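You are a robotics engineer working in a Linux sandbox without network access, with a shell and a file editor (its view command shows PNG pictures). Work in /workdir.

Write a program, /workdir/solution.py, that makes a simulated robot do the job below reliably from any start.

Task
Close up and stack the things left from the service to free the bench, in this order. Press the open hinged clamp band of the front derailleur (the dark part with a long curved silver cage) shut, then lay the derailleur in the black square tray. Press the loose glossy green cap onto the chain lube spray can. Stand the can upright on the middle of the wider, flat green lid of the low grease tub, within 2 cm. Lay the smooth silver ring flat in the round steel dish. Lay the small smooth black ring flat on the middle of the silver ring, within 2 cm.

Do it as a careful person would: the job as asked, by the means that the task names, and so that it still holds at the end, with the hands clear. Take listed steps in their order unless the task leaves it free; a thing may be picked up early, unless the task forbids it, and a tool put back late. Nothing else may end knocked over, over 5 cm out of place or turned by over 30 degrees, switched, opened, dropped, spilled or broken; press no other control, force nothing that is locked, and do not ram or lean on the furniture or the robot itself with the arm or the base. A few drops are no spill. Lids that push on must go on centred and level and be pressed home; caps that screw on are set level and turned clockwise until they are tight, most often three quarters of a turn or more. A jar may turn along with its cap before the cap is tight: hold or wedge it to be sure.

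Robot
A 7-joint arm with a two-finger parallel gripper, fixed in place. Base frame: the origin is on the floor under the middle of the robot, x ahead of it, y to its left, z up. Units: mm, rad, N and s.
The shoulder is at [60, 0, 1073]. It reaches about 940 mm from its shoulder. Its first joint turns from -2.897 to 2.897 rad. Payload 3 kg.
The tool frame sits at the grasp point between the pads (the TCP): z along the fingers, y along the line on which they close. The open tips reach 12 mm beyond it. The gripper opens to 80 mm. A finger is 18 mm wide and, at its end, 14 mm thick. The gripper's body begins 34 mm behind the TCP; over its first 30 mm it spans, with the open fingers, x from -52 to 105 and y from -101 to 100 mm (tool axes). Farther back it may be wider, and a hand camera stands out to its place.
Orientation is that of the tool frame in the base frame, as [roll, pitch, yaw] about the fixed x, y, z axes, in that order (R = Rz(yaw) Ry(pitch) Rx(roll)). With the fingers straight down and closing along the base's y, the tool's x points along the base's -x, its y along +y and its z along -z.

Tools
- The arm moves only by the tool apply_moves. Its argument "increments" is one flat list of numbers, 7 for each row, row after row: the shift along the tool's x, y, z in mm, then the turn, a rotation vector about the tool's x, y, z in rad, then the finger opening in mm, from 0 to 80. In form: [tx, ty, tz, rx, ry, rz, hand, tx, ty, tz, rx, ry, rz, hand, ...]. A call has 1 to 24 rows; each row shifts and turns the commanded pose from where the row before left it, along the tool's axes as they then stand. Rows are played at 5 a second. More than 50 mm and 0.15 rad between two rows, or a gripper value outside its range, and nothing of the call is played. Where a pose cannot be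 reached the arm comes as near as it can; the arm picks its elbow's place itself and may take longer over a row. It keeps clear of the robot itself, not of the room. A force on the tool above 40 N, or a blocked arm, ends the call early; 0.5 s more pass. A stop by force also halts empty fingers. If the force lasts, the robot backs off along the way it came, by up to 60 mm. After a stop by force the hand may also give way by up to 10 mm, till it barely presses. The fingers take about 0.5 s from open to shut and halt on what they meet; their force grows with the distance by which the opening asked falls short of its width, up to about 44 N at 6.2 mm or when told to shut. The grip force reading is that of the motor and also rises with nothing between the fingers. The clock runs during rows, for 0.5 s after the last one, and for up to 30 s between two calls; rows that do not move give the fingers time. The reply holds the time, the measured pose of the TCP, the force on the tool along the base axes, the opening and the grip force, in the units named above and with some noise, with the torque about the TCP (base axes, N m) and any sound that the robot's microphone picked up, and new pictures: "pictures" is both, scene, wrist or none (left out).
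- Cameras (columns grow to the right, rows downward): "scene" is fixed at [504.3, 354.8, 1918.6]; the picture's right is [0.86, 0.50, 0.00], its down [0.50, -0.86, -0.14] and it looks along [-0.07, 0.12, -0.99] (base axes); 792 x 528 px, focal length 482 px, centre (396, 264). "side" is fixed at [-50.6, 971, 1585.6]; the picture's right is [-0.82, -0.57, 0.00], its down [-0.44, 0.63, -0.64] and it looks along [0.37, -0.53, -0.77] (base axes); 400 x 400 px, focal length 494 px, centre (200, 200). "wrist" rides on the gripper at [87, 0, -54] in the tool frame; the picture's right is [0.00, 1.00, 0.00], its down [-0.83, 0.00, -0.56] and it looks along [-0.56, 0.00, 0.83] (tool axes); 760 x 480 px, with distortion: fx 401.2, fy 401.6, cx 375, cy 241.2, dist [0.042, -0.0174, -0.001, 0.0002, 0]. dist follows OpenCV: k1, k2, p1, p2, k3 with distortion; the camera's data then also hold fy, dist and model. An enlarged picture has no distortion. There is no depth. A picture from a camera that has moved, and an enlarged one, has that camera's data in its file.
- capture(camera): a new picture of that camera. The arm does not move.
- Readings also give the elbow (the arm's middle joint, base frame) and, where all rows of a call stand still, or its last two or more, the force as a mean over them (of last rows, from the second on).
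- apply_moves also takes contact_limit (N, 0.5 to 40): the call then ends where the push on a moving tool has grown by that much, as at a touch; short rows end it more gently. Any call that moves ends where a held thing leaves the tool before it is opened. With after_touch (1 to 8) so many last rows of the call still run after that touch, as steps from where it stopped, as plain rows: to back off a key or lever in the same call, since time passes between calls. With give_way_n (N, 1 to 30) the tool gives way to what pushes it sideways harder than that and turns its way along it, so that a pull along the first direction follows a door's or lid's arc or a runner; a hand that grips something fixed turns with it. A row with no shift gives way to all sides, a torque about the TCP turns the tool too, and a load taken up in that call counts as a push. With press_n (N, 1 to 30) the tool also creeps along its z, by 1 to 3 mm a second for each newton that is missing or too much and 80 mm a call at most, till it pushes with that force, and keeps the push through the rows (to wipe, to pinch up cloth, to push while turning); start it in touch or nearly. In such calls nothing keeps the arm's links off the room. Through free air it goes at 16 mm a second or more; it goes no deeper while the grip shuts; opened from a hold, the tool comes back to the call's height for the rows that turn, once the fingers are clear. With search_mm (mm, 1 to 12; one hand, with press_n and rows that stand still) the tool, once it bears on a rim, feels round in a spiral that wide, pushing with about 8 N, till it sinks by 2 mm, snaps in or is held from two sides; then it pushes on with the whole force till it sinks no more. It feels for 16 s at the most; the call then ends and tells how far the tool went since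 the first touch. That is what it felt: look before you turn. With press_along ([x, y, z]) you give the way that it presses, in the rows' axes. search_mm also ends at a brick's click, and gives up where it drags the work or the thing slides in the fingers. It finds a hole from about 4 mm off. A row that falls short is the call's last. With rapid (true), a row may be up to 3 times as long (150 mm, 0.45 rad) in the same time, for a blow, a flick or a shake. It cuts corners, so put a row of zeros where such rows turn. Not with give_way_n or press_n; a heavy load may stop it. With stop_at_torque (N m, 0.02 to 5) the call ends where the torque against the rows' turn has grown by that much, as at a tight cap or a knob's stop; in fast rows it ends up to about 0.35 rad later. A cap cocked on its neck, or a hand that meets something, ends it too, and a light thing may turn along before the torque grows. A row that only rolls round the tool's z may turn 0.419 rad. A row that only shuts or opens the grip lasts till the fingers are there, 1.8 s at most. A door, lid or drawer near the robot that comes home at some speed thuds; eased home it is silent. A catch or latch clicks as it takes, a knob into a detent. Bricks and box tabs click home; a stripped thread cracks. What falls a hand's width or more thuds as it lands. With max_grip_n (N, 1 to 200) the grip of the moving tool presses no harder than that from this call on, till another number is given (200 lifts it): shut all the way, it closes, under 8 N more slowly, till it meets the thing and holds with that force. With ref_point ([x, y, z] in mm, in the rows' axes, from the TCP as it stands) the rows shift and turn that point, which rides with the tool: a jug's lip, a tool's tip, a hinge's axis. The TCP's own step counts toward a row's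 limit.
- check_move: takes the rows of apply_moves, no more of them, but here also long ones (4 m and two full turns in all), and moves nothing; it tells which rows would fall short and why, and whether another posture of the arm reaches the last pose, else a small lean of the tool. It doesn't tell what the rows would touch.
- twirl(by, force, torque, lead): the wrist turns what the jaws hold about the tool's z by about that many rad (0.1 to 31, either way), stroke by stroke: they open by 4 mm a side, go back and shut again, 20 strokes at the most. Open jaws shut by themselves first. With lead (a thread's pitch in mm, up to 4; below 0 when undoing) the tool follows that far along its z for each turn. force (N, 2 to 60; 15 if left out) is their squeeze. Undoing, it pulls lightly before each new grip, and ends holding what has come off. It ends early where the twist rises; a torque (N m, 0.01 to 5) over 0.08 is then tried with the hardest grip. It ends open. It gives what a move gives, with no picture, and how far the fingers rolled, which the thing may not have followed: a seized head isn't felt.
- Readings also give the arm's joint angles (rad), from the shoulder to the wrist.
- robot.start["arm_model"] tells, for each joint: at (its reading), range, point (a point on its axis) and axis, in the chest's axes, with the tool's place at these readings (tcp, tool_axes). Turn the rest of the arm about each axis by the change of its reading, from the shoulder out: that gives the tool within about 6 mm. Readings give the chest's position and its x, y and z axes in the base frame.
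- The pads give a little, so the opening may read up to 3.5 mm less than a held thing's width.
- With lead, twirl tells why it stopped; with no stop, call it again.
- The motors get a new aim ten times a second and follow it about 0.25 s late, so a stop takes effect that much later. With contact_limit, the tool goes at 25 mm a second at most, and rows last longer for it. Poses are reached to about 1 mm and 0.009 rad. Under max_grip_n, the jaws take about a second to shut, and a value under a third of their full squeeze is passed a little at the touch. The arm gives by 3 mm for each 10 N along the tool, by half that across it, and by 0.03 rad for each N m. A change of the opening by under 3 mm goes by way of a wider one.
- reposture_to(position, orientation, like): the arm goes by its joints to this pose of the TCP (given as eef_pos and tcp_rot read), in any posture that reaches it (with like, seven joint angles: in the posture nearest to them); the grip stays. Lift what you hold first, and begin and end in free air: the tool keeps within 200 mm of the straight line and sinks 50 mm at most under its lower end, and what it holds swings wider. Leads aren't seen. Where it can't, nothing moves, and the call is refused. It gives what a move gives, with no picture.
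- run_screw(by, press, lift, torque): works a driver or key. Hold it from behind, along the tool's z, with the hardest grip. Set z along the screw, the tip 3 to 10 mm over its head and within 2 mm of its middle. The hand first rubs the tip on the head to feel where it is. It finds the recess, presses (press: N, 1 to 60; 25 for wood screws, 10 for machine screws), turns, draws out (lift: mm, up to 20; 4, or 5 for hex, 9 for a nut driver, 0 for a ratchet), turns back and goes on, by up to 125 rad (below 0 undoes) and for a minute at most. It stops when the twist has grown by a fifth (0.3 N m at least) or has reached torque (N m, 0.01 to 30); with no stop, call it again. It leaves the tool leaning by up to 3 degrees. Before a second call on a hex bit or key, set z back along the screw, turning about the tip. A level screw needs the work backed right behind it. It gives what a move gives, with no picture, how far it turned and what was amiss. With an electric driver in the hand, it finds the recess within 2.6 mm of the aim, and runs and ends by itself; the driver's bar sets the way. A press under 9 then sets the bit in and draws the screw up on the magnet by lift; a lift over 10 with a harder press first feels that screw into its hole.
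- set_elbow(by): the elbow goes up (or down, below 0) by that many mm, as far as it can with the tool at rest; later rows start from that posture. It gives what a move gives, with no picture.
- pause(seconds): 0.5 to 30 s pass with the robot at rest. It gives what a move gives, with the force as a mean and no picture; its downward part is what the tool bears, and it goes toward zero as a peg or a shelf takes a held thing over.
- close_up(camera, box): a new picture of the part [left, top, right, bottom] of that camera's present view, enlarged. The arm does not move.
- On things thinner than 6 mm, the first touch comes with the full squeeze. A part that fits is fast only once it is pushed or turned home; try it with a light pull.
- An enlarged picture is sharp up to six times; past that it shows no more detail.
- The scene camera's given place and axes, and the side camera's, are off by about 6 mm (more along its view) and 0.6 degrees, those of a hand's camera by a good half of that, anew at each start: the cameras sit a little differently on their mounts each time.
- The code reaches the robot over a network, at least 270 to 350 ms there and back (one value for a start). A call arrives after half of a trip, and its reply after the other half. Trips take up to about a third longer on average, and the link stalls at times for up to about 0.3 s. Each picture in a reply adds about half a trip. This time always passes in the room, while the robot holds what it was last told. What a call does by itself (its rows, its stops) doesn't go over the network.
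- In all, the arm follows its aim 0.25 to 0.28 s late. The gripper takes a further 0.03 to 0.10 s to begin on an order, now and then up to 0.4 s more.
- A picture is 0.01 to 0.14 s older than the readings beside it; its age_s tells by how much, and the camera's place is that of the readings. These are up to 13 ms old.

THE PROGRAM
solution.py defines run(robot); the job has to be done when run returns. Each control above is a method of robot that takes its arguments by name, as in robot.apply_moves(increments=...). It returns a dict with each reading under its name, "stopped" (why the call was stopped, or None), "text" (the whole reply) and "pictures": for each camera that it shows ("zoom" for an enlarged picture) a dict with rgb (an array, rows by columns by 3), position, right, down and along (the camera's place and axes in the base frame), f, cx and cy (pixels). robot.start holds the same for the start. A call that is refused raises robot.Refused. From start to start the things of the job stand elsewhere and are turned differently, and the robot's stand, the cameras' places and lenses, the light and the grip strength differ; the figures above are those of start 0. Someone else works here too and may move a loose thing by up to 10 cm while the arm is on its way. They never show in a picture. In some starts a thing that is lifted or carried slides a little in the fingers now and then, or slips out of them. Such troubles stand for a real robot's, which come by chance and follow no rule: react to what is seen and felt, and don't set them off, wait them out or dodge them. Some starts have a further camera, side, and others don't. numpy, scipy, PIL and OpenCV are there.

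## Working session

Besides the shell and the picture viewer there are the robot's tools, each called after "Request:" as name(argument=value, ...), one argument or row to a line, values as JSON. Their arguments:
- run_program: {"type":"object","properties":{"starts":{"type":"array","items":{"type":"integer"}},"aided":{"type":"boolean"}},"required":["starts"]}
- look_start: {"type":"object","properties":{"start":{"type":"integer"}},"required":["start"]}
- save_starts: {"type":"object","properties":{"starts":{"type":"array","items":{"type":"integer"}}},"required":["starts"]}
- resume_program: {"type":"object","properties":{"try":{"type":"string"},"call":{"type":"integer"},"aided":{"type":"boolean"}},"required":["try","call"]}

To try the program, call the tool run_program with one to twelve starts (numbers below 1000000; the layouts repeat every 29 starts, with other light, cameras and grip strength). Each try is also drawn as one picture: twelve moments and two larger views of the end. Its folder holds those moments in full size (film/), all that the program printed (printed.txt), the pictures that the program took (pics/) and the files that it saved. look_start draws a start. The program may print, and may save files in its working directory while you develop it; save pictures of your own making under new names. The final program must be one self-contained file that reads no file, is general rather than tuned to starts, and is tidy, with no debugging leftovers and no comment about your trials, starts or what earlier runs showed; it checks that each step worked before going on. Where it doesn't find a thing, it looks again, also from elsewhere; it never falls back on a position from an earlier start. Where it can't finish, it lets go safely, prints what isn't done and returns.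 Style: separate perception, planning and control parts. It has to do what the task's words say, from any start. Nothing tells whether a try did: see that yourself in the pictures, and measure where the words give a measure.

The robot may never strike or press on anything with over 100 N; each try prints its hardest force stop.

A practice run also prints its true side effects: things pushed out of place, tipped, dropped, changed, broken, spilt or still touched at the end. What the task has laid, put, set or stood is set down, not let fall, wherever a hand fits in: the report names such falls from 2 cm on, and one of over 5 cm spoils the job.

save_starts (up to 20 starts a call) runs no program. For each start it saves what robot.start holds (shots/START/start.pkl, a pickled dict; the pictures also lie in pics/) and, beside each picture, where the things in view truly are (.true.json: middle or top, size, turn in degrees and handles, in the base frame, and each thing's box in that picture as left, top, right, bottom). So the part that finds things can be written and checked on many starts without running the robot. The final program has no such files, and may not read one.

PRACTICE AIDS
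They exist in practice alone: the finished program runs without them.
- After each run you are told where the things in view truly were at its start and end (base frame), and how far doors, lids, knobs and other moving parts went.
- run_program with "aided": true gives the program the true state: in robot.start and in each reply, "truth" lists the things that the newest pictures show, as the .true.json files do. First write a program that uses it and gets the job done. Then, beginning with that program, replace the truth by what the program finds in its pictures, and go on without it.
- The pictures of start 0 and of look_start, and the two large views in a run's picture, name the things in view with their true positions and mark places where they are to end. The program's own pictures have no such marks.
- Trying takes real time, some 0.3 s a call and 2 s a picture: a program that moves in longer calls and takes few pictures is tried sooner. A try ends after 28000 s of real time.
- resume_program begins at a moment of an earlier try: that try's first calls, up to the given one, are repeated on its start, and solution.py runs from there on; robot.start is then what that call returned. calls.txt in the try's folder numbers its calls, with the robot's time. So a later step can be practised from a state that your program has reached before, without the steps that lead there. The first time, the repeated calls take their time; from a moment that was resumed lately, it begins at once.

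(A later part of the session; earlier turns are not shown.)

```bash
cd /workdir && cat src/p2_planning.py
```

```text
# ======================================================================================
# Planning: what the arm reaches, what the hand clears, and how things are held and placed
# ======================================================================================

FINGER_TIP, PALM, END_GRIP = 12.0, 34.0, 12.0
CLUTTER_HEIGHT, TRAVEL_HEIGHT, REACH = 45.0, 265.0, 950.0


def tool_axes(bearing, lean=0.0):
    """Fingers down, the camera's side towards the bearing; lean tips the fingers that way."""
    return about_z(bearing) @ rot([0.0, -lean, 0.0]) @ np.diag([1.0, -1.0, -1.0])


class ArmModel:
    """The arm's joints: which tool poses it reaches with its elbow up, and the ways between them."""

    def __init__(self, start):
        model, chest = start["arm_model"], np.array(start["chest position"])
        self.angles, self.limits = np.array(model["at"]), np.array(model["range"])
        self.points, self.axes = np.array(model["point"]) + chest, [unit(a) for a in model["axis"]]
        self.tool = Pose(np.array(model["tcp"]) + chest, np.array(model["tool_axes"]).T)
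        self.shoulder, self.middle_roll = self.points[0], self.limits[6].mean()

    def forward(self, angles):
        """The tool's pose, and a point on and the direction of each joint's axis."""
        moved, points, axes = Pose(), [], []
        for point, axis, change in zip(self.points, self.axes, angles - self.angles):
            points.append(moved.world(point))
            axes.append(moved.R @ axis)
            turn = rot(axis * change)
            moved = moved @ Pose(point - turn @ point, turn)
        return moved @ self.tool, np.array(points), np.array(axes)

    def solve(self, pose):
        """Joint angles for a tool pose with the upper arm unturned, or None."""
        _, azimuth, _, _, _, roll = self.split(pose)
        angles = np.array([azimuth, 0.5, 0.0, 1.7, 0.0, 0.8, roll])
        low, high = self.limits[:, 0] + 0.08, self.limits[:, 1] - 0.08
        low[3], low[5] = 0.6, 0.12
        for _ in range(25):
            tool, points, axes = self.forward(angles)
            error = np.append((pose.p - tool.p) / 300, cv2.Rodrigues(pose.R @ tool.R.T)[0])
            if np.linalg.norm(error) < 2e-3:
                return angles
            jacobian = np.vstack([np.cross(axes, tool.p - points).T / 300, axes.T]) * [1, 1, 0, 1, 1, 1, 1]
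            step = jacobian.T @ np.linalg.solve(jacobian @ jacobian.T + 1e-3 * np.eye(6), error)
            angles = np.clip(angles + step * min(1.0, 0.5 / np.abs(step).max()), low, high)
        return None

    def strain(self, pose):
        """A cost that grows as the pose takes the joints near their ends; infinite beyond them."""
        q = self.solve(pose)
        if q is None:
            return math.inf
        excess = [1.5 * (abs(q[6] - self.middle_roll) - 1.9), 5 * (1.1 - q[3]), 3 * (0.5 - q[5]), abs(q[4]) - 0.8]
        return float(np.sum(np.maximum(excess, 0) ** 2))

    def split(self, pose):
        """A tool pose as radius, azimuth, height, two angles of lean and the wrist's roll."""
        x, y, _ = pose.p - self.shoulder
        azimuth = math.atan2(y, x)
        R = about_z(-azimuth) @ pose.R
        lean = swing(-UP, R[:, 2])
        roll = math.pi - Pose(R=rot(-lean) @ R).yaw
        return np.array([math.hypot(x, y), azimuth, pose.p[2], *lean[:2], wrap(roll - self.middle_roll) + self.middle_roll])

    def join(self, parts):
        radius, azimuth, z, lean_x, lean_y, roll = parts
        R = about_z(azimuth) @ rot([lean_x, lean_y, 0.0]) @ tool_axes(math.pi - roll)
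        return Pose(self.shoulder + radius * heading(azimuth), R).at_height(z)

    def between(self, start, end, shares):
        a, b = self.split(start), self.split(end)
        return [self.join(a + (b - a) * share) for share in shares]

    def leg(self, start, end, pace):
        """Poses from start to end, at most pace apart, that ease in and out."""
        marks = self.between(start, end, np.linspace(0, 1, 7))
        shift, turn = 6 * np.max([a.gap(b) for a, b in zip(marks, marks[1:])], axis=0)
        count = max(1, math.ceil(math.pi / 2 * max(shift / pace, turn / 0.14)))
        return self.between(start, end, (1 - np.cos(np.arange(1, count + 1) * math.pi / count)) / 2)

    def leaned_out(self, pose, angle):
        """The pose with the fingers tipped away from the shoulder, which adds to the reach."""
        return pose.turned(angle * heading(self.split(pose)[1] - math.pi / 2), pose.p)


class Hold:
    """A thing in the hand: its shape, its pose in the tool's frame, and where it was taken."""

    def __init__(self, shape, pose, origin=None):
        self.shape, self.pose, self.origin = shape, pose, origin

    def tool_for(self, thing):
        return thing @ self.pose.inverse()

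    def swung(self, angle):
        """The hold after a thing that is gripped at its top has turned by the angle between the pads."""
        pivot = self.pose.world(UP * (self.shape.height - END_GRIP))
        return Hold(self.shape, self.pose.turned(-angle * self.pose.R[:, 1], pivot), self.origin)


def hand_boxes(opening):
    """The hand as boxes (low corner, high corner) in the tool's frame, the two finger tips first."""
    half = opening / 2
    fingers = [np.sort([(-10, side * half, low), (10, side * (half + thick), high)], axis=0)
               for thick, low, high in [(14.5, -7, 11), (19, -15, -7), (24, -25, -15), (29, -36, -25)] for side in (-1, 1)]
    body = [((-33, -102, -105), (33, 102, -PALM)), ((-54, -40, -105), (0, 40, -PALM - 4)),
            ((0, -50, -95), (106, 50, -PALM)), ((-55, -55, -215), (55, 55, -105)), ((-95, -95, -330), (95, 95, -165))]
    return np.array(fingers + body, float)


def box_distances(boxes, points):
    """The distance from each box to each point."""
    beyond = np.maximum(np.maximum(boxes[:, :1] - points, points - boxes[:, 1:]), 0)
    return np.linalg.norm(beyond, axis=2)


def round_grips(shape, leans):
    """Ways to hold an upright round thing from above: (cost, TCP in the thing's frame)."""
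    grips = []
    for lean in leans:
        depth = min(23.0, (PALM - 4 - 32 * math.sin(lean)) / math.cos(lean))
        lowest = FINGER_TIP * math.cos(lean) + 9 * math.sin(lean) + 1.5
        grips.append((4 * lean, Pose([0, 0, max(shape.height - depth, lowest)], tool_axes(0, lean))))
    return grips


def fallen_grips(shape, pose):
    """Ways to hold a fallen round thing across its top end, or its foot if it stands on its head."""
    point = UP * (END_GRIP if pose.tilt > 2.2 else shape.height - END_GRIP)
    axes = [(abs(lean), pose.R.T @ tool_axes(pose.bearing + side, lean))
            for side, leans in [(0, (0, -0.22, -0.44, 0.3)), (math.pi, (0, 0.3, 0.6, 0.9))] for lean in leans]
    return [(cost, Pose(point - 4.5 * R[:, 2], R)) for cost, R in axes]


CLAMP_SIDES = [tool_axes(math.pi / 2), tool_axes(-math.pi / 2)]
GRIPS = {DERAILLEUR: [(0.0, Pose([HINGE[0], -14, 24], R)) for R in CLAMP_SIDES],
         CAP: round_grips(CAP, [0, 0.15, 0.3, 0.42, 0.54, 0.66]),
         CAPPED_CAN: round_grips(CAPPED_CAN, [0, 0.15, 0.3, 0.42, 0.54, 0.66]),
         SILVER_RING: round_grips(SILVER_RING, [0, 0.15]), BLACK_RING: round_grips(BLACK_RING, [0, 0.15])}
GRIP_WIDTH = {DERAILLEUR: BAND_WIDTH, CAP: 65.0, CAPPED_CAN: 65.0, SILVER_RING: 44.2, BLACK_RING: 34.7}
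SAG = {DERAILLEUR: 20.0}  # Its body may swing down about the band's hinge while it is carried.
GRIP_PLAY = {DERAILLEUR: 10.0, CAP: 15.0, CAPPED_CAN: 15.0, SILVER_RING: 14.0, BLACK_RING: 14.0}


def band_stroke():
    """TCP points (derailleur's frame) at which the shut fingers swing the band nearly shut.

    The fingers' near edge first pushes the lug over the top; their far edge then bears on the bow.
    """
    lug = [Pose(HINGE, rot([a, 0, 0])).world([0, 39, 4]) + [0, -9, 12.5] for a in np.radians(np.arange(100, 39, -5))]
    bow = [Pose(HINGE, rot([-a, 0, 0])).world([0, 11, 28.5]) + [0, 9, 12.5] for a in np.radians(np.arange(5, 36, 5))]
    return [lug[0] - [0, 7.5, 0.7]] + lug + bow


BAND_PRESSED = BAND_CENTRE + UP * (BAND_RADIUS + 12.8)


class Planner:
    """Chooses tool poses and routes from what is known of the bench."""

    def __init__(self, model, bench):
        self.model, self.bench = model, bench

    def surroundings(self, near, reach, without=()):
        skins = [pose.world(shape.skin) for shape, pose in self.bench.poses.items()
                 if shape not in without and flat_distance(pose.p, near) < reach + shape.radius]
        return np.vstack(skins + [np.full((1, 3), 1e5)])

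    def crowding(self, tool, opening, without, litter=None):
        """A cost for how near the hand comes to the bench and other things, at a pose and on the way down."""
        boxes, points = hand_boxes(opening), self.surroundings(tool.p, 350, without)
        gap = min(box_distances(boxes, tool.raised(rise).local(points)).min() for rise in (0, 40, 90, 150))
        lowest = tool.p[2] + (boxes[-5:] * tool.R[2]).min(1).sum(1).min()
        gap = min(gap, 2 * (lowest - self.bench.height - 7))
        cost = math.inf if gap < 1 else 6 * max(0.0, 1 - gap / 35) ** 3
        if litter is not None and len(litter):
            gaps = box_distances(boxes[:2], tool.local(level(litter[:, :2], tool.p[2]))).min(0)
            cost += min(3.0, 0.2 * np.maximum(0, 1 - gaps / 10).sum())
        return cost

    def best(self, options, start, opening, without, litter=None):
        """The cheapest of the options (cost, tool pose, ...), with its whole cost first."""
        roll = self.model.split(start)[5]
        ranked = sorted([(option[0] + 0.15 * abs(self.model.split(option[1])[5] - roll), k)
                         for k, option in enumerate(options)])
        best = (math.inf,)
        for cost, k in ranked:
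            tool = options[k][1]
            for extra in (lambda: self.model.strain(tool), lambda: self.crowding(tool, opening, without, litter),
                          lambda: self.model.strain(tool.at_height(max(tool.p[2], self.bench.height + TRAVEL_HEIGHT)))):
                if cost < best[0]:
                    cost += extra()
            if cost < best[0]:
                best = (cost, *options[k][1:])
        return best

    def leaning(self, tools, costs=None):
        """Options for tool poses that may be tipped a little where the arm is short of reach."""
        return [(cost + 25 * angle, self.model.leaned_out(tool, angle))
                for tool, cost in zip(tools, costs or [0.0] * len(tools)) for angle in (0.0, 0.08, 0.16)]

    def pick(self, shape, grip, start, litter=None):
        """The cost and the tool pose for taking the thing with this grip."""
        pose = self.bench.poses[shape]
        if isinstance(shape, Turned) and abs(pose.axis[2]) > 0.8:
            options = [(0.0, pose @ Pose(R=about_z(bearing)) @ grip) for bearing in BEARINGS]
        else:
            options = self.leaning([pose @ grip])
        return self.best(options, start, GRIP_WIDTH[shape] + GRIP_PLAY[shape], [shape], litter)

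    def centred(self, hold, target, rise, start):
        """The cost and the tool pose for setting a round thing on the target's middle."""
        pose = self.bench.poses[target]
        options = [(0.0, hold.tool_for(Pose(pose.p + UP * rise, about_z(bearing)))) for bearing in BEARINGS]
        return self.best(options, start, GRIP_WIDTH[hold.shape] + GRIP_PLAY[hold.shape], [hold.shape, target])

    def in_tray(self, hold, wheels, start):
        """The cost and the tool pose for laying the derailleur on a free part of the tray's floor."""
        tray = self.bench.poses[TRAY]
        fingers = hold.pose.local(lattice([-10, 10], [-32, -14, 14, 32], [0]))
        low = np.vstack([DERAILLEUR.skin[DERAILLEUR.skin[:, 2] < 1], fingers, lattice([0, 12], [-36, -18, 0, 18], [0])])
        high = DERAILLEUR.skin[DERAILLEUR.skin[:, 2] > 30]
        body = hold.pose.local(np.vstack([lattice([-33, 33], [-102, 102], [0]), lattice([106], [-50, 50], [0])]))
        places = lattice(np.arange(-45, 46, 5), np.arange(-60, 61, 5), [0])
        nearest = cKDTree(np.vstack([wheels[:, :2], [[1e4, 1e4]]]))
        tools, costs = [], []
        for turn in np.radians(np.arange(0, 360, 10)):
            foot, cage, hand = (places[:, None, :2] + (part @ about_z(turn).T)[:, :2] for part in (low, high, body))
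            cost = (np.maximum(np.abs(foot) - TRAY_INSIDE + 10, 0).max((1, 2)) * 1.0
                    + np.maximum(9 - nearest.query(foot)[0], 0).sum(1) * 0.3
                    + np.maximum(np.abs(cage) - TRAY_INSIDE - 4, 0).max((1, 2)) * 0.06
                    + np.maximum(np.abs(hand) - TRAY_INSIDE - 35, 0).max((1, 2)) * 0.02
                    + np.linalg.norm(places, axis=1) * 0.01)
            ranges = np.linalg.norm((tray.world(places + about_z(turn) @ hold.pose.inverse().p) - self.model.shoulder)[:, :2], axis=1)
            for k in {cost.argmin(), (cost + np.maximum(ranges - 765, 0) * 0.1).argmin()}:
                tools.append(hold.tool_for(tray @ Pose(places[k] + UP * TRAY_FLOOR, about_z(turn))))
                costs.append(cost[k])
        return self.best(self.leaning(tools, costs), start, GRIP_WIDTH[DERAILLEUR] + 10, [DERAILLEUR, TRAY])

    def righted(self, hold, tilt, start):
        """The cost and the tool pose for setting a thing down at home, so near the tilt that it drops to it."""
        shape, options = hold.shape, []
        middle = self.bench.homes[shape].world(UP * shape.height / 2)
        for short in (0.0, 0.2, 0.35, 0.5) if shape is CAP else (0.0,):
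            for bearing in BEARINGS:
                thing = Pose(middle, tipped(bearing, tilt + short)) @ Pose(-UP * shape.height / 2)
                thing = thing.raised(self.bench.height - thing.world(shape.hull)[:, 2].min())
                options.append((15 * short ** 2, hold.tool_for(thing)))
        return self.best(options, start, GRIP_WIDTH[shape] + GRIP_PLAY[shape], [shape])

    def back(self, hold, start):
        """The cost and the tool pose for setting a held thing down where it was taken."""
        turns = BEARINGS if isinstance(hold.shape, Turned) else [0.0]
        options = [(0.0, hold.tool_for(hold.origin @ Pose(R=about_z(turn)))) for turn in turns]
        return self.best(options, start, GRIP_WIDTH[hold.shape] + GRIP_PLAY[hold.shape], [hold.shape])

    def lookout(self, goal, rise, hold):
        """The pose for a last look from above the goal; a leaning hand looks past its load."""
        sideways = goal.axis * [1, 1, 0] if hold else np.zeros(3)
        return goal.raised(rise).shifted(-130 * sideways * (np.linalg.norm(sideways) > 0.1))

    def grip(self, shape, grips, place, start):
        """The grip that serves best both for taking the thing and for the given way of placing it."""
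        best, best_cost = None, math.inf
        for cost, grip in sorted(grips, key=lambda option: option[0]):
            if cost < best_cost:
                cost += self.pick(shape, grip, start)[0]
            if cost < best_cost:
                cost += place(Hold(shape, grip.inverse()))[0]
            if cost < best_cost:
                best, best_cost = grip, cost
        return best

    def band_press(self, start):
        """The cost and the tool pose at which the stroke on the band begins."""
        pose = self.bench.poses[DERAILLEUR]
        return self.best(self.leaning([pose @ Pose(band_stroke()[0], R) for R in CLAMP_SIDES]), start, 0, [DERAILLEUR])

    def viewpoint(self, point, camera, sight, axes, higher=0):
        """The tool pose at travel height from which the point lies along sight (camera's frame)."""
        line = axes @ camera.R @ unit(sight)
        pose = Pose(point - axes @ camera.p, axes)
        height = max(self.bench.height + TRAVEL_HEIGHT, point[2] + 170) + higher
        return pose.shifted(line * (height - pose.p[2]) / line[2])

    def view_of(self, point, camera, start, held, side=None):
        """The cost and a tool pose from which the hand camera sees the point, from a side if one is given.

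        Held things stay level.
        """
        if held:
            axes = [(0.0, about_z(bearing) @ start.R) for bearing in BEARINGS]
        else:
            axes = [(2 * abs(lean), tool_axes(bearing, lean)) for bearing in BEARINGS for lean in (0, 0.3, -0.25)]
        if side is not None:
            axes = [(cost + 3 * (1 - R[:, 0] @ side), R) for cost, R in axes]
        sight = [0, -0.35 if held else -0.1, 1]
        return self.best([(cost, self.viewpoint(point, camera, sight, R)) for cost, R in axes], start, 80, self.bench.poses)

    def calibration_points(self):
        """Points of the bench for the calibration, first those that the hand can go all round."""
        points = [pose.p for pose in self.bench.poses.values()]
        return sorted(points, key=lambda point: abs(flat_distance(point, self.model.shoulder) - 570))[:3] + self.sweep()[:2]

    def calibration_views(self, point, camera):
        """Tool poses that show a point of the bench under well different rolls, leans and ranges."""
        back = self.model.split(Pose(point, tool_axes(0)))[1] + math.pi
        poses = []
        for roll, lean, aside, higher in ((-2.6, 0.5, 0.0, 0), (-1.4, 0.0, 0.4, 0), (1.3, 0.25, -0.4, 0),
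                                          (0.0, 0.0, -0.3, 130), (0.0, 0.0, 0.1, 0)):
            trials = [self.viewpoint(point, camera, [aside, -0.1, 1], tool_axes(back - roll * share, lean), higher)
                      for share in (1.0, 0.8, 0.6, 0.4)]
            poses += [pose for pose in trials if self.model.strain(pose) < 1][:1]
        return poses

    def sweep(self):
        """Points that together cover the bench within reach, nearest to the known things first."""
        points = [self.model.shoulder * [1, 1, 0] + radius * heading(azimuth) + UP * self.bench.height
                  for radius in (480, 760) for azimuth in np.arange(-1.5, 1.9, 240 / radius)]
        known = [pose.p for pose in self.bench.poses.values()] or [points[0]]
        return sorted(points, key=lambda point: min(flat_distance(point, other) for other in known))

    def crossing_height(self, start, goal, opening, hold):
        """The least height at which the hand goes across: high when empty, low but clear with a load."""
        height = self.bench.height + TRAVEL_HEIGHT
        if hold is None:
            return height
        way = self.model.between(start, goal, np.linspace(0, 1, 4 + int(flat_distance(start.p, goal.p) / 25)))
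        load = hold.pose.world(np.vstack([hold.shape.hull, hold.shape.hull - UP * SAG.get(hold.shape, 5.0)]))
        boxes = np.vstack([hand_boxes(opening), [[load.min(0), load.max(0)]]])
        sunk = max(pose.p[2] - pose.world(load)[:, 2].min() for pose in way)
        height = max(min(height, goal.p[2]), self.bench.height + CLUTTER_HEIGHT + sunk)
        points = self.surroundings(start.p, 2000, [hold.shape])
        while min(box_distances(boxes, pose.at_height(height).local(points)).min() for pose in way) < 9:
            height += 10
        return height
```

```bash
cd /workdir && cat src/p3_control.py
```

```text
# ======================================================================================
# Control: moving the arm, looking with its camera, taking things and setting them down
# ======================================================================================

FREE_PACE, CARRY_PACE, GUARDED_PACE, TOUCH_PACE = 42.0, 25.0, 4.5, 1.5  # mm a row


class Setback(Exception):
    """Something went otherwise than planned; the step may be tried again."""


class Missing(Exception):
    """A thing of the job was not found anywhere."""


class Arm:
    """The robot's moves, each reckoned from the pose that it last reported."""

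    def __init__(self, robot, model):
        self.robot, self.model, self.jaws = robot, model, 80.0
        self.read(robot.start)

    def read(self, reply):
        self.reply, self.opening = reply, reply["opening"]
        self.pose = Pose(reply["eef_pos"], Rotation.from_euler("xyz", reply["tcp_rot"]).as_matrix())

    def play(self, poses, limit=None, **options):
        """Go through the poses. With a force limit, tells whether a touch ended the move."""
        rows = [[*a.local(b.p), *rotvec(a.R.T @ b.R), self.jaws] for a, b in zip([self.pose] + poses, poses)]
        if limit:
            options["contact_limit"] = limit
        for k in range(0, len(rows), 24):
            self.read(self.robot.apply_moves(increments=np.ravel(rows[k:k + 24]).tolist(), **options))
            stopped = self.reply["stopped"]
            if stopped and limit and "force" in stopped:
                return True
            if stopped:
                raise Setback(stopped)
        if self.pose.gap(poses[-1])[0] > 15:
            raise Setback("the arm fell short of its aim")
        return False

    def move(self, goal, pace):
        if np.max(np.array(self.pose.gap(goal)) / [0.5, 0.005]) > 1:
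            self.play(self.model.leg(self.pose, goal, pace))

    def feel(self, goal, limit, pace=GUARDED_PACE):
        """Go slowly to the goal or to a touch; tells whether it touched."""
        shift, turn = self.pose.gap(goal)
        count = max(1, math.ceil(shift / pace), math.ceil(turn / 0.05))
        return self.play(self.model.between(self.pose, goal, np.arange(1, count + 1) / count), limit)

    def creep(self, goal):
        """Go slowly to a goal in free air."""
        if self.feel(goal, 7.0) and self.feel(goal, 7.0):
            raise Setback("the hand met something on its way")

    def settle(self, goal):
        """Creep to the goal, and correct what is left of the error."""
        for _ in range(3):
            self.creep(goal)
            if np.max(np.array(self.pose.gap(goal)) / [1.0, 0.01]) < 1:
                break

    def untwist(self):
        """Long moves let the elbow drift aside till the first joint runs out; bring it back up."""
        if abs(self.reply["joint angles"][2]) > 0.5:
            self.read(self.robot.set_elbow(by=150))
        angles = self.model.solve(self.pose) if abs(self.reply["joint angles"][2]) > 0.3 else None
        if angles is not None:
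            self.read(self.robot.reposture_to(position=self.reply["eef_pos"], orientation=self.reply["tcp_rot"],
                                              like=angles.tolist()))

    def set_jaws(self, opening):
        self.jaws = min(float(opening), 80.0)
        self.play([self.pose] * 3)

    def limit_grip(self, force):
        self.play([self.pose] * 4, max_grip_n=force)

    def weight(self):
        self.read(self.robot.pause(seconds=2.0))
        return -self.reply["force"][2]

    def heard(self, sound):
        return any(line.startswith("heard") and sound in line for line in self.reply["text"].splitlines())


class Handler:
    """Finds things with the cameras, and takes and places them under the hand camera's eye."""

    def __init__(self, robot):
        self.robot, self.bench = robot, Bench()
        self.model = ArmModel(robot.start)
        self.planner, self.arm = Planner(self.model, self.bench), Arm(robot, self.model)
        self.camera = self.arm.pose.inverse() @ camera_pose(robot.start["pictures"]["wrist"])
        self.fixed_cameras = [name for name in ("scene", "side") if name in robot.start["pictures"]]
        self.mount, self.hold = None, None
        self.view, self.view_reply, self.found_in = None, None, {}

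    # ------------------------------------------------------------------------ moving

    def travel(self, goal):
        """Go up, across and down to the goal; down by feel where something near stands higher."""
        arm, pace = self.arm, CARRY_PACE if self.hold else FREE_PACE
        if flat_distance(arm.pose.p, goal.p) > 15 or arm.pose.gap(goal)[1] > 0.2:
            height = self.planner.crossing_height(arm.pose, goal, arm.opening, self.hold)
            for pose in (arm.pose, goal):
                arm.move(pose.at_height(max(pose.p[2], height)), pace)
                if self.hold is None:
                    arm.untwist()
        near = self.planner.surroundings(goal.p, 220)[:-1]
        clear = near[:, 2].max() + 25 if len(near) else 0
        if goal.p[2] < min(clear, arm.pose.p[2]):
            arm.move(goal.at_height(min(clear, arm.pose.p[2])), CARRY_PACE)
            arm.creep(goal)
        else:
            arm.move(goal, CARRY_PACE if goal.p[2] < arm.pose.p[2] else pace)
        self.check_hold()

    def rise(self):
        self.travel(self.arm.pose.at_height(max(self.arm.pose.p[2], self.bench.height + TRAVEL_HEIGHT)))

    @staticmethod
    def chosen(plan, what):
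        if math.isinf(plan[0]):
            raise Setback(f"the arm has no clear way to {what}")
        return plan[1]

    # ------------------------------------------------------------------------ looking

    def look(self):
        """The hand camera's picture from here, with the fingers and what they hold left out.

        The camera's place is reckoned from the tool's reading, so that sight and moves agree.
        """
        if self.view_reply is not self.arm.reply:
            picture = self.robot.capture(camera="wrist")["pictures"]["wrist"]
            tool = Pose(self.arm.pose.p, camera_pose(picture).R @ self.camera.R.T)
            view = View(picture, tool @ self.camera, self.mount)
            for hull in finger_hulls(self.arm.opening):
                view.hide(tool.world(hull))
            if self.hold:
                held = tool @ self.hold.pose
                if isinstance(self.hold.shape, Turned):
                    held = held_pose(view, self.hold.shape, held, tool)
                    self.hold.pose = tool.inverse() @ held
                for part in self.hold.shape.parts:
                    view.hide(held.world(part))
            self.view, self.view_reply = view, self.arm.reply
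        return self.view

    def aim_camera(self, point, side=None):
        """Bring the point into view; tells whether the arm could."""
        plan = self.planner.view_of(point, self.camera, self.arm.pose, self.hold, side)
        if not math.isinf(plan[0]):
            self.travel(plan[1])
        return not math.isinf(plan[0])

    def survey(self, shapes):
        """Note where the start's pictures show the things, and calibrate the hand camera."""
        views = [View(self.robot.start["pictures"][name]) for name in ("scene", "wrist")]
        for shape in shapes:
            for view in views:
                leads = self.bench.leads(view, shape, self.model.shoulder, REACH)
                if leads and leads[0].match + leads[0].score > 1.25:
                    self.bench.poses[shape] = leads[0].pose
                    break
        for point in self.planner.calibration_points():
            views = []
            for pose in self.planner.calibration_views(point, self.camera):
                try:
                    self.travel(pose)
                except Setback as setback:
                    print(f"calibration: {setback}")
                views.append(self.look())
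            result = calibrate(views, point)
            if result:
                self.mount = result[0]
                self.bench.set_height(result[1])
                return
        raise Setback("the hand camera could not be calibrated")

    def places_to_look(self, shape):
        """Where it was last seen, then where the fixed cameras show it, then everywhere."""
        if shape in self.bench.poses:
            yield self.bench.poses[shape].p
        for _ in range(2):
            for name in self.fixed_cameras:
                view = View(self.robot.capture(camera=name)["pictures"][name])
                for lead in self.bench.leads(view, shape, self.model.shoulder, REACH)[:3]:
                    yield lead.pose.p
            self.aim_camera(max(self.planner.sweep()[:12], key=lambda point: flat_distance(point, self.arm.pose.p)))
        yield from self.planner.sweep()

    def in_view(self, shape):
        """Whether the camera, from where it is, has the whole of the thing's known place near it."""
        if shape not in self.bench.poses:
            return False
        points = (self.arm.pose @ self.camera).local(self.bench.poses[shape].world(shape.hull))
        slopes = points[:, :2] / np.maximum(points[:, 2:], 1)
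        return points[:, 2].max() < 480 and np.all(np.abs(slopes + [0, 0.13]) < [0.8, 0.42])

    def see(self, shape, around):
        pose = self.bench.recognise(self.look(), shape, around, 170)
        if pose is not None:
            self.found_in[shape] = self.view
        return pose

    def find(self, shape):
        """The thing's pose, from a fresh picture of the hand camera."""
        pose = self.see(shape, self.bench.poses[shape].p) if self.in_view(shape) else None
        places = self.places_to_look(shape)
        while pose is None:
            point = next(places, None)
            if point is None:
                raise Missing(f"the {shape.name} was not found")
            if self.aim_camera(point + UP * shape.height / 2):
                pose = self.see(shape, point)
        return pose

    def approach(self, shape, plan, rise):
        """Hover over the planned tool pose, and give that pose as it is after a last look."""
        for _ in range(5):
            expected, goal = self.bench.poses[shape], self.chosen(plan(), f"the {shape.name}")
            held = self.hold.pose if self.hold else Pose()
            self.travel(self.planner.lookout(goal, rise, self.hold))
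            seen = self.bench.recognise(self.look(), shape, expected.p, 130)
            if seen is not None:
                slide = held @ self.hold.pose.inverse() if self.hold else Pose()
                fitted = seen @ expected.inverse() @ goal @ slide
                if np.max(np.array(fitted.gap(goal)) / [10, 0.12]) < 1:
                    return fitted
            if seen is None or flat_distance(seen.p, expected.p) > 10:
                self.find(shape)
        raise Setback(f"the {shape.name} was not where it had just been seen")

    # ------------------------------------------------------------------------ handling

    def litter_around(self, shape):
        pose = self.bench.poses[shape]
        view = copy.copy(self.found_in[shape])
        view.usable = view.usable.copy()
        view.hide(pose.world(shape.hull), 6)
        return clutter(view, pose.p + UP * 4, 80)

    def take(self, shape, place, rise, grips=None):
        """Take the thing with a grip that also suits the way of placing it."""
        arm = self.arm
        self.find(shape)
        grip = self.planner.grip(shape, grips or GRIPS[shape], place, arm.pose)
        if grip is None:
            raise Setback(f"the arm cannot both take and place the {shape.name}")
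        arm.jaws = min(80.0, GRIP_WIDTH[shape] + GRIP_PLAY[shape])
        goal = self.approach(shape, lambda: self.planner.pick(shape, grip, arm.pose, self.litter_around(shape)), rise)
        arm.settle(goal.raised(grip.p[2] if shape.height < 20 else 28))
        if arm.feel(goal, 6.0, 3.0):
            if arm.pose.p[2] > goal.p[2] + 3.5:
                raise Setback(f"the fingers met something on their way to the {shape.name}")
            arm.move(arm.pose.raised(1.0), TOUCH_PACE)
        arm.set_jaws(0)
        if abs(arm.opening - GRIP_WIDTH[shape]) > 4:
            raise Setback(f"the fingers did not close on the {shape.name}")
        held = arm.pose.inverse() @ self.bench.poses.pop(shape)
        held = held.shifted([0, grip.inverse().p[1] - held.p[1], 0])
        if isinstance(shape, Turned):
            held.R = rot(swing(grip.R[2], held.axis)) @ grip.R.T
        self.hold = Hold(shape, held, arm.pose @ held)
        if grips is None:
            self.bench.upset.discard(shape)
        arm.move(arm.pose.raised(15), GUARDED_PACE)
        self.check_hold()

    def still_holds(self):
        return self.arm.opening > GRIP_WIDTH[self.hold.shape] - 8

    def check_hold(self):
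        if self.hold and not self.still_holds():
            raise Setback(f"the {self.hold.shape.name} left the fingers")

    def set_down(self, goal):
        """Lower the held thing till it rests at about the goal; that also levels one that sags."""
        sag = SAG.get(self.hold.shape, 0.0)
        self.arm.settle(goal.raised(12 + sag))
        for _ in range(3):
            touched = self.arm.feel(goal.raised(-12), 9.0 if sag else 4.0, TOUCH_PACE)
            self.check_hold()
            if touched and self.arm.pose.p[2] < goal.p[2] + 5:
                return
        raise Setback(f"the {self.hold.shape.name} did not come to rest where it should")

    def let_go(self, rise):
        """Open the fingers a little, note where the thing is, and draw the hand up."""
        arm, hold = self.arm, self.hold
        self.note(hold.shape, arm.pose @ hold.pose)
        self.hold = None
        arm.set_jaws(GRIP_WIDTH[hold.shape] + GRIP_PLAY[hold.shape])
        arm.move(arm.pose.raised(30), GUARDED_PACE * 2)
        self.travel(arm.pose.raised(rise - 30))

    def note(self, shape, pose):
        """Take the thing to stand upright under this pose until it is seen again."""
        upright = Pose(pose.p, None if isinstance(shape, Turned) else about_z(pose.yaw))
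        self.bench.poses[shape] = upright.at_height(self.bench.rest_height(shape, pose.p))

    def put(self, target, place, rise, retreat):
        """Carry the held thing to the target, set it down as place plans it, and let go."""
        goal = self.approach(target, lambda: place(self.hold), rise)
        self.travel(goal.raised(rise))
        self.set_down(goal)
        self.let_go(retreat)

    def stand_up(self, shape):
        """Bring a fallen cap or can back onto its foot: a cap on its head by way of its side."""
        for _ in range(5):
            pose = self.find(shape)
            if shape is CAP and abs(pose.axis[2]) < 0.5:
                self.aim_camera(pose.world(UP * CAP.height / 2), pose.axis)
                pose = self.find(shape)
            if self.bench.stands(shape):
                return
            tilt = math.pi / 2 if pose.tilt > 2.2 else 0.0
            angle = pose.tilt if shape is CAPPED_CAN else 0.0
            self.take(shape, lambda hold: self.planner.righted(hold.swung(angle), tilt, self.arm.pose), 55,
                      fallen_grips(shape, pose))
            if angle:
                self.let_hang(angle)
            goal = self.chosen(self.planner.righted(self.hold, tilt, self.arm.pose), f"a place for the {shape.name}")
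            self.travel(goal.raised(30))
            self.set_down(goal)
            self.let_go(70)
        raise Setback(f"the {shape.name} does not stay on its foot")

    def let_hang(self, angle):
        """Lift a lying thing by its top in a light grip, so that it turns upright between the pads."""
        arm, shape = self.arm, self.hold.shape
        arm.limit_grip(6)
        try:
            arm.move(arm.pose.at_height(self.bench.height + shape.height + 10), 2 * GUARDED_PACE)
            arm.weight()
        finally:
            arm.limit_grip(200)
        self.hold = Hold(shape, self.hold.swung(angle).pose, self.bench.homes[shape])
        self.check_hold()

    def recover(self):
        """After a setback: put back what is still held, open the fingers and rise."""
        for attempt in range(3):
            try:
                self.empty_hand(attempt == 0)
                self.rise()
                return
            except Setback as setback:
                print(f"freeing the hand: {setback}")

    def empty_hand(self, go_back):
        """Set a held thing down where it was taken, or else where it is; note one that is gone."""
        arm, hold = self.arm, self.hold
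        arm.weight()
        if hold:
            self.bench.upset.add(hold.shape)
        if hold is None:
            if arm.jaws == 0 and arm.opening > 2:
                arm.set_jaws(arm.opening + 10)
        elif not self.still_holds():
            self.note(hold.shape, arm.pose @ hold.pose)
            self.hold = None
        else:
            if go_back:
                self.travel(self.chosen(self.planner.back(hold, arm.pose), "where the thing was taken").raised(45))
            arm.feel(arm.pose.raised(self.bench.height - 10 - (arm.pose @ hold.pose).p[2]), 5.0, 3.0)
            self.let_go(60)
```

```bash
cd /workdir && cat src/p4_job.py dev/debug.py dev/x_upset.py dev/x_drop.py dev/ed.py dev/ups.py dev/sum.py
```

```text
# ======================================================================================
# The job: each step, the check that it holds, and their order
# ======================================================================================

TRIES_A_STEP, TRIES_IN_ALL = 6, 24
Step = namedtuple("Step", "name do holds")


class Job:
    def __init__(self, robot):
        self.handler = Handler(robot)
        self.arm, self.planner, self.bench = self.handler.arm, self.handler.planner, self.handler.bench
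        self.steps = [Step("press the clamp band shut", self.shut_band, self.band_is_shut),
                      Step("lay the derailleur in the tray", self.lay_derailleur, self.derailleur_is_in_tray),
                      Step("press the cap onto the can", self.press_cap, self.cap_is_on),
                      Step("stand the can on the grease tub", self.stand_can, self.can_is_on_tub),
                      Step("lay the silver ring in the dish", self.lay_silver_ring, self.silver_ring_is_in_dish),
                      Step("lay the black ring on the silver ring", self.lay_black_ring, self.black_ring_is_on_silver)]
        self.done, self.doubted = set(), set()

    # ------------------------------------------------------------------------ the steps

    def shut_band(self):
        handler, arm = self.handler, self.arm
        handler.find(DERAILLEUR)
        arm.jaws = 0.0
        start = handler.approach(DERAILLEUR, lambda: self.planner.band_press(arm.pose), 55)
        pose = self.bench.poses[DERAILLEUR]
        arm.settle(start)
        arm.play([Pose(pose.world(point), start.R) for point in band_stroke()[1:]], 15.0)
        pressed = Pose(pose.world(BAND_PRESSED), start.R)
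        arm.move(arm.pose.raised(10), GUARDED_PACE)
        arm.creep(pressed.raised(10))
        touched = arm.feel(pressed.raised(-7), 10.0, 1.0)
        height = arm.pose.p[2] - pressed.p[2]
        handler.travel(arm.pose.raised(80))
        if not touched or abs(height) > 3:
            raise Setback("the fingers did not come to rest on the shut band")

    def lay_derailleur(self):
        def place(hold):
            tray = self.bench.poses[TRAY]
            wheels = tray.local(clutter(self.handler.found_in[TRAY], tray.p + UP * 9, 125))
            return self.planner.in_tray(hold, wheels[np.all(np.abs(wheels[:, :2]) < np.array(TRAY_INSIDE) - 10, 1)], self.arm.pose)

        self.handler.find(TRAY)
        self.handler.take(DERAILLEUR, place, 90)
        self.handler.put(TRAY, place, 60, 120)

    def centring_on(self, target, rise):
        return lambda hold: self.planner.centred(hold, target, rise, self.arm.pose)

    def press_cap(self):
        handler, arm, place = self.handler, self.arm, self.centring_on(CAN, CAP_SEAT)
        if CAP in self.bench.upset:
            handler.stand_up(CAP)
        handler.find(CAN)
        handler.take(CAP, place, 60)
        seat = handler.approach(CAN, lambda: place(handler.hold), 48)
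        handler.travel(seat.raised(48))
        arm.settle(seat.raised(42))
        unladen = arm.weight()
        handler.set_down(seat)
        for force in (15.0, 25.0, 33.0):
            arm.feel(seat.raised(-15), force, 1.0)
            if arm.heard("snap") or self.can_comes_along(seat, unladen):
                break
        else:
            raise Setback("the cap did not go home")
        del self.bench.poses[CAN]
        handler.hold = Hold(CAPPED_CAN, handler.hold.pose @ Pose(-UP * CAP_SEAT))
        handler.let_go(70)

    def can_comes_along(self, seat, unladen):
        """Try the cap with a light pull: when it is fast, the hand bears the can's weight."""
        self.arm.move(seat.raised(6), TOUCH_PACE)
        fast = self.arm.weight() > unladen + 1.4
        self.arm.feel(seat.raised(-8), 5.0, 1.0)
        return fast

    def stand_can(self):
        if CAPPED_CAN in self.bench.upset:
            self.handler.stand_up(CAPPED_CAN)
        self.stack(CAPPED_CAN, TUB, TUB.height, 22, 70)

    def lay_silver_ring(self):
        self.stack(SILVER_RING, DISH, DISH_FLOOR, 75, 110)

    def lay_black_ring(self):
        self.stack(BLACK_RING, SILVER_RING, SILVER_RING.height, 55, 100)

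    def stack(self, shape, target, top, rise, retreat):
        place = self.centring_on(target, top)
        self.handler.find(target)
        self.handler.take(shape, place, 55)
        self.handler.put(target, place, rise, retreat)

    # ------------------------------------------------------------------------ the checks

    def band_is_shut(self):
        """The band is looked at along its hinge, from the side on which nothing covers it."""
        known = self.bench.poses[DERAILLEUR]
        self.handler.aim_camera(known.world(BAND_CENTRE), -known.R[:, 0])
        pose = self.handler.find(DERAILLEUR)
        return band_opening(self.handler.view, pose) < math.radians(12)

    def derailleur_is_in_tray(self):
        pose, tray = self.handler.find(DERAILLEUR), self.bench.poses.get(TRAY)
        return tray is not None and bool(np.all(np.abs(tray.local(pose.p)[:2]) < np.array(TRAY_INSIDE) - 15))

    def cap_is_on(self):
        return self.handler.find(CAPPED_CAN) is not None

    def rests_on(self, shape, target, within):
        pose, under = self.handler.find(shape), self.bench.poses[target]
        return flat_distance(pose.p, under.p) < within and pose.p[2] > under.p[2] + 5

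    def can_is_on_tub(self):
        return self.rests_on(CAPPED_CAN, TUB, 10)

    def silver_ring_is_in_dish(self):
        return self.rests_on(SILVER_RING, DISH, 35)

    def black_ring_is_on_silver(self):
        return self.rests_on(BLACK_RING, SILVER_RING, 6)

    # ------------------------------------------------------------------------ the order

    def undone(self):
        return [step for step in self.steps if step not in self.done]

    def review(self):
        """Look again at the steps that are in doubt, and reopen those that no longer hold."""
        for step in self.steps:
            if step in self.doubted & self.done and not step.holds():
                print(f"{step.name}: it no longer holds")
                self.done.remove(step)
            self.doubted.discard(step)

    def attempt(self, step):
        """Do a step and check it. Till it holds, the step before it is in doubt; after the last, the earlier ones."""
        self.doubted.update(self.steps[:self.steps.index(step)][-1:])
        step.do()
        if not step.holds():
            raise Setback("it does not hold")
        self.done.add(step)
        self.doubted = set() if self.undone() else set(self.steps[:-2])

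    def work(self):
        self.handler.survey([DERAILLEUR, TRAY, CAN, CAP, TUB, SILVER_RING, DISH, BLACK_RING])
        tried = []
        for _ in range(TRIES_IN_ALL):
            try:
                self.review()
                if not self.undone() or tried.count(self.undone()[0]) == TRIES_A_STEP:
                    return
                tried.append(self.undone()[0])
                self.attempt(tried[-1])
            except Setback as setback:
                print(f"{tried[-1].name}: {setback}")
                self.handler.recover()


def run(robot):
    job = Job(robot)
    try:
        job.work()
    except (Setback, Missing, robot.Refused) as reason:
        print(f"Stopping: {reason}")
    job.handler.recover()
    print("Not done: " + "; ".join(step.name for step in job.undone()) if job.undone() else "All steps are done.")


# ---------------------------------------------------------------- development logging
import time as _t, pickle as _pk
_LOG = open("log.txt", "w")
_T0 = _t.time()
def _log(*a): print("%5.0f" % (_t.time() - _T0), *a, file=_LOG, flush=True)
_NAMES = {"derailleur": "front derailleur", "black tray": "gear tray", "spray can": "chain lube can", "capped spray can": "chain lube can",
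          "grease tub": "grease tub lid", "silver ring": "headset cup", "steel dish": "parts dish", "black ring": "headset spacer", "green cap": "lid"}
_TRUTH = {}; _JOB = []
def _f(v, n=1): return "[" + " ".join(("%." + str(n) + "f") % x for x in v) + "]"
class _Spy:
    def __init__(s, r): s.r = r; s.start = r.start; s.Refused = r.Refused; s.n = 0; s.take(r.start)
    def take(s, rep):
        for t in rep.get("truth") or []:
            if t["name"] == "derailleur clamp band":
                if abs(t["now"] - _TRUTH.get("band", 100)) > 0.9: _log("      band truth", t["now"]); _TRUTH["band"] = t["now"]
            if t["name"] not in _NAMES.values(): continue
            if t["name"] == "gear tray" and "tilt" not in t: continue
            old = _TRUTH.get(t["name"]); _TRUTH[t["name"]] = t
            if "top" in t: t["centre"] = t["top"]
            if old and "centre" in t and "centre" in old and (np.abs(np.array(t["centre"]) - old["centre"]).max() > 3 or abs((t.get("tilt") or 0) - (old.get("tilt") or 0)) > 2):
                far = "eef_pos" in rep and flat_distance(rep["eef_pos"], t["centre"]) > 50
                if _JOB and _JOB[0].handler.hold and _NAMES[_JOB[0].handler.hold.shape.name] == t["name"]: continue
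                _log("      TRUTH-MOVED" if far else "      truth", t["name"], t["centre"], t.get("yaw"), "tilt", t.get("tilt"), "was", old["centre"])
    def held(s, rep):
        h = _JOB and _JOB[0].handler.hold
        if not h or "eef_pos" not in rep: return ""
        t = [t for t in rep.get("truth") or [] if t["name"] == _NAMES[h.shape.name]]
        if not t: return ""
        tool = Pose(rep["eef_pos"], Rotation.from_euler("xyz", rep["tcp_rot"]).as_matrix()); b = tool @ h.pose
        mid = b.world([0, 0, {"derailleur": 18.4, "capped spray can": 81}.get(h.shape.name, h.shape.height / 2)])
        return "| HELD true-tool %s true-belief %s tilt %s/%.0f" % (_f(tool.local(t[0]["centre"]), 0), _f(np.array(t[0]["centre"]) - mid, 0), t[0].get("tilt"), math.degrees(b.tilt))
    def __getattr__(s, name):
        def call(**k):
            rep = getattr(s.r, name)(**k); s.n += 1
            extra = [l for l in rep.get("text", "").splitlines() if l.startswith("heard") or "reach" in l]
            if name == "capture": _log("#%d capture" % s.n, k["camera"], "eef", _f(_JOB[0].arm.pose.p))
            elif "eef_pos" in rep:
                _log("#%d" % s.n, name[:5], "%2d" % (len(k.get("increments", [])) // 7), k.get("contact_limit", ""), "t%.0f" % rep["time_s"], _f(rep["eef_pos"]), "F", _f(rep["force"]), "op", rep["opening"], "q", _f(rep["joint angles"], 1),
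                     ("touch" if "as much as was asked" in (rep["stopped"] or "") else "STOP " + rep["stopped"][:200] if rep["stopped"] else ""), *extra, s.held(rep))
            s.take(rep)
            return rep
        return call
def _wrap(cls, name, show):
    old = getattr(cls, name)
    def new(self, *a, **k):
        out = old(self, *a, **k); show(self, out, *a); return out
    setattr(cls, name, new)
def _seen(bench, out, view, shape, *a):
    if out is None: return _log("   NOT seen", shape.name); 
    t = _TRUTH.get(_NAMES[shape.name]); err = ""
    if t: err = "err " + _f(out.p[:2] - np.array(t.get("centre", t.get("top"))[:2]))
    _log("   seen", shape.name, _f(out.p), "yaw %.0f tilt %.0f" % (math.degrees(out.yaw), math.degrees(out.tilt)), "match %.2f share %.2f" % shape_support(view, shape, out), err)
_wrap(Bench, "recognise", _seen)
_wrap(Job, "__init__", lambda j, *a: (_JOB.append(j), _log("   camera", _f(j.handler.camera.p, 2), _f(rotvec(j.handler.camera.R), 5))))
_wrap(Bench, "leads", lambda b, out, view, shape, *a: _log("   leads", shape.name, *[_f(s.pose.p[:2], 0) + "%.2f" % (s.match + s.score) for s in out[:3]]))
_wrap(Planner, "best", lambda p, out, *a: _log("   plan %.2f" % out[0], *([_f(p.model.split(out[1]), 2)] if len(out) > 1 else [])))
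def _wrapf(name, show):
    old = globals()[name]
    def new(*a, **k):
        out = old(*a, **k); show(out, *a); return out
    globals()[name] = new
_wrapf("calibrate", lambda out, *a: _log("   calibrate", out and (_f(out[0].p), _f(rotvec(out[0].R), 4), "%.2f" % out[1])))
_wrapf("band_opening", lambda out, *a: _log("   band %.0f" % math.degrees(out)))
_wrapf("held_pose", lambda out, view, shape, expected, tool: _log("   held", shape.name, "shift", _f((out.p - expected.p) @ tool.R), "turn %.3f" % out.gap(expected)[1], "match %.2f -> %.2f" % (shape_support(view, shape, expected)[0], shape_support(view, shape, out)[0])))
_print = print
def print(*a, **k):
    _print(*a, **k)
    if "file" not in k: _log("PRINT", *a)
_run = run
def run(robot):
    _run(_Spy(robot))
    _log("end")

# ---- development: deliberate topples, to practise standing things up
import random
_WHICH = [CAP, CAPPED_CAN]
_take = Handler.take
def _take_and_topple(h, shape, place, rise, grips=None):
    _take(h, shape, place, rise, grips)
    if shape not in _WHICH or grips: return
    _WHICH.remove(shape); arm = h.arm; rnd = random.Random(int(h.robot.start["eef_pos"][0] * 10) + len(_WHICH))
    inward = unit((h.bench.poses[TUB].p - h.bench.homes[CAP].p) * [1, 1, 0]); home = h.hold.origin.p
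    tilt, high = (1.0, rnd.choice([6, 6, 90])) if shape is CAP else (0.85, 4)
    options = []
    for b in BEARINGS:
        if heading(b) @ inward < (-0.3 if shape is CAP else 0.0): continue
        for spin in BEARINGS[::3]:
            thing = Pose(home + inward * 25, tipped(b, tilt) @ about_z(spin)); thing = thing.raised(h.bench.height + high - thing.world(shape.hull)[:, 2].min())
            options.append((rnd.random() * 6, h.hold.tool_for(thing)))
    goal = h.chosen(h.planner.best(options, arm.pose, 80, [shape]), "topple")
    h.travel(goal.raised(20)); arm.creep(goal); arm.set_jaws(80); arm.move(arm.pose.raised(60), 20); arm.jaws = 0; arm.move(arm.pose.raised(30), 10)
    raise Setback("deliberate topple")
Handler.take = _take_and_topple
_init = Job.__init__
def _init2(job, robot):
    _init(job, robot); job.steps = job.steps[2:4]
    survey = job.handler.survey; job.handler.survey = lambda shapes: survey([CAN, CAP, TUB, DISH])
Job.__init__ = _init2

# ---- development: deliberate drops, to learn how things land
import random
def _drop(job, shape, target, top, rise, rnd):
    h, arm = job.handler, job.arm
    place = job.centring_on(target, top)
    h.find(target); h.take(shape, place, 55)
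    goal = h.planner.lookout(h.chosen(place(h.hold), "x"), rise, h.hold)
    height = h.planner.crossing_height(arm.pose, goal, arm.opening, h.hold)
    way = h.model.leg(arm.pose, arm.pose.at_height(height), CARRY_PACE)
    way += h.model.leg(way[-1], goal.at_height(max(goal.p[2], height)), CARRY_PACE)
    k = rnd.randrange(2, len(way)); way = way[:k + 2]
    rows = [[*a.local(b.p), *rotvec(a.R.T @ b.R), 0 if i < k else 80] for i, (a, b) in enumerate(zip([arm.pose] + way, way))]
    if len(rows) > 24: arm.play(way[:len(rows) - 12]); rows = rows[-12:]
    arm.read(h.robot.apply_moves(increments=np.ravel(rows).tolist())); arm.jaws = 80
    h.note(shape, arm.pose @ h.hold.pose); h.hold = None; arm.weight(); h.rise()
    h.robot.capture(camera="scene"); h.aim_camera(h.bench.poses[shape].p); h.look()
    t = _TRUTH[_NAMES[shape.name]]
    print("DROP", shape.name, "row", k, "of", len(way), "from", _f(h.bench.poses[shape].p, 0), "h %.0f" % height, "->", t["centre"], "tilt", t.get("tilt"))
    return (t.get("tilt") or 0) < 5 and 700 < t["centre"][2] < 860
def _run(robot):
    job = Job(robot); rnd = random.Random(int(robot.start["eef_pos"][0] * 10))
    try:
        job.handler.survey([CAN, CAP, TUB, DISH])
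        if all(_drop(job, CAP, CAN, CAP_SEAT, 48, rnd) for _ in range(2)):
            job.press_cap()
            all(_drop(job, CAPPED_CAN, TUB, TUB.height, 22, rnd) for _ in range(3))
    except (Setback, Missing) as e: print("END", e)
def sub(f,a,b,n=1):
    s=open(f).read(); assert s.count(a)>=1,(f,a); assert n!=1 or s.count(a)==1,(f,a,s.count(a)); open(f,'w').write(s.replace(a,b))
G='src/p0_geometry.py'; V='src/p1_perception.py'; P='src/p2_planning.py'; C='src/p3_control.py'; J='src/p4_job.py'
import sys,glob,re
for f in sorted(glob.glob(f'/workdir/runs/{sys.argv[1]}*/log.txt')):
    L=open(f).read().splitlines(); print('==',f.split('/')[-2]); on=False; last=None
    for l in L:
        if 'PRINT' in l: on=True
        if not on: continue
        l=re.sub(r' q \[.*?\]','',l); l=re.sub(r' +',' ',l)
        if 'seen' in l and ('cap' in l):
            key=re.sub(r'^ \d+','',l)[:45]
            if key!=last: print(l[:120])
            last=key
        elif 'PRINT' in l or 'STOP' in l or ('TRUTH-MOVED' in l and ' lid ' not in l and 'lube can' not in l): print(l[:170])
        elif len(sys.argv)>2 and 'HELD' in l: print(l[:170])
import sys,re,glob,os
for pat in sys.argv[1:]:
  for d in sorted(glob.glob('/workdir/runs/%s*'%pat)):
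    print('==',d.split('/')[-1]); last=''; prev=None; cnt=0; nre=0
    for l in open(d+'/log.txt'):
        l=l.rstrip(); m=re.search(r'#\d+',l)
        if m: last=m.group()
        show=any(k in l for k in ('PRINT','NOT','STOP','TRUTH-','calibrate','reach'))
        if 'heard' in l and 'snap' not in l: show=True
        if ' seen ' in l and 'NOT' not in l:
            mt=float(re.search(r'match (\S+)',l).group(1)); e=re.search(r'err \[(\S+) (\S+)\]',l)
            show|= mt<0.7 or bool(e and abs(complex(float(e.group(1)),float(e.group(2))))>3.5)
        if ' held ' in l and 'shift' in l:
            v=[float(x) for x in re.search(r'shift \[(.*?)\]',l).group(1).split()]; t=float(re.search(r'turn (\S+)',l).group(1))
            show|= max(map(abs,v))>3 or t>0.05 or float(l.split()[-1])<0.5
        if ' plan ' in l and False: show=True
        if 'All steps are done' in l: show=False
        if 'calibrate' in l and abs(float(l.split("'")[-2])-759.6)<1.0: show=False
        if 'band truth' in l: pass
        if 'gear tray' in l and 'TRUTH' in l and '763.0]' in l: show=False
        if 'band truth' in l and last and int(last[1:])>42 and float(l.split()[-1])>2: show=True
        if '   band ' in l and 'truth' not in l and not l.endswith((' 0',' 5')): show=True
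        m=re.search(r'HELD true-tool \[(.*?)\] true-belief \[(.*?)\] tilt (\d+)/(\d+)',l)
        if m:
            cur=[float(x) for x in m.group(1).split()]+[float(m.group(3))-float(m.group(4))]
            if prev and max(abs(a-b) for a,b in zip(cur,prev))>2.5 and 'touch' not in l: show=True
            prev=cur
        elif re.match(r' *\d+ #\d+ apply',l): prev=None
        if 'set_e' in l or 'repos' in l: nre+=1
        if show and cnt<int(os.environ.get('N',25)): cnt+=1; print(last.ljust(5),re.sub(r' +',' ',re.sub(r'q \[.*?\]','',l))[:230])
```

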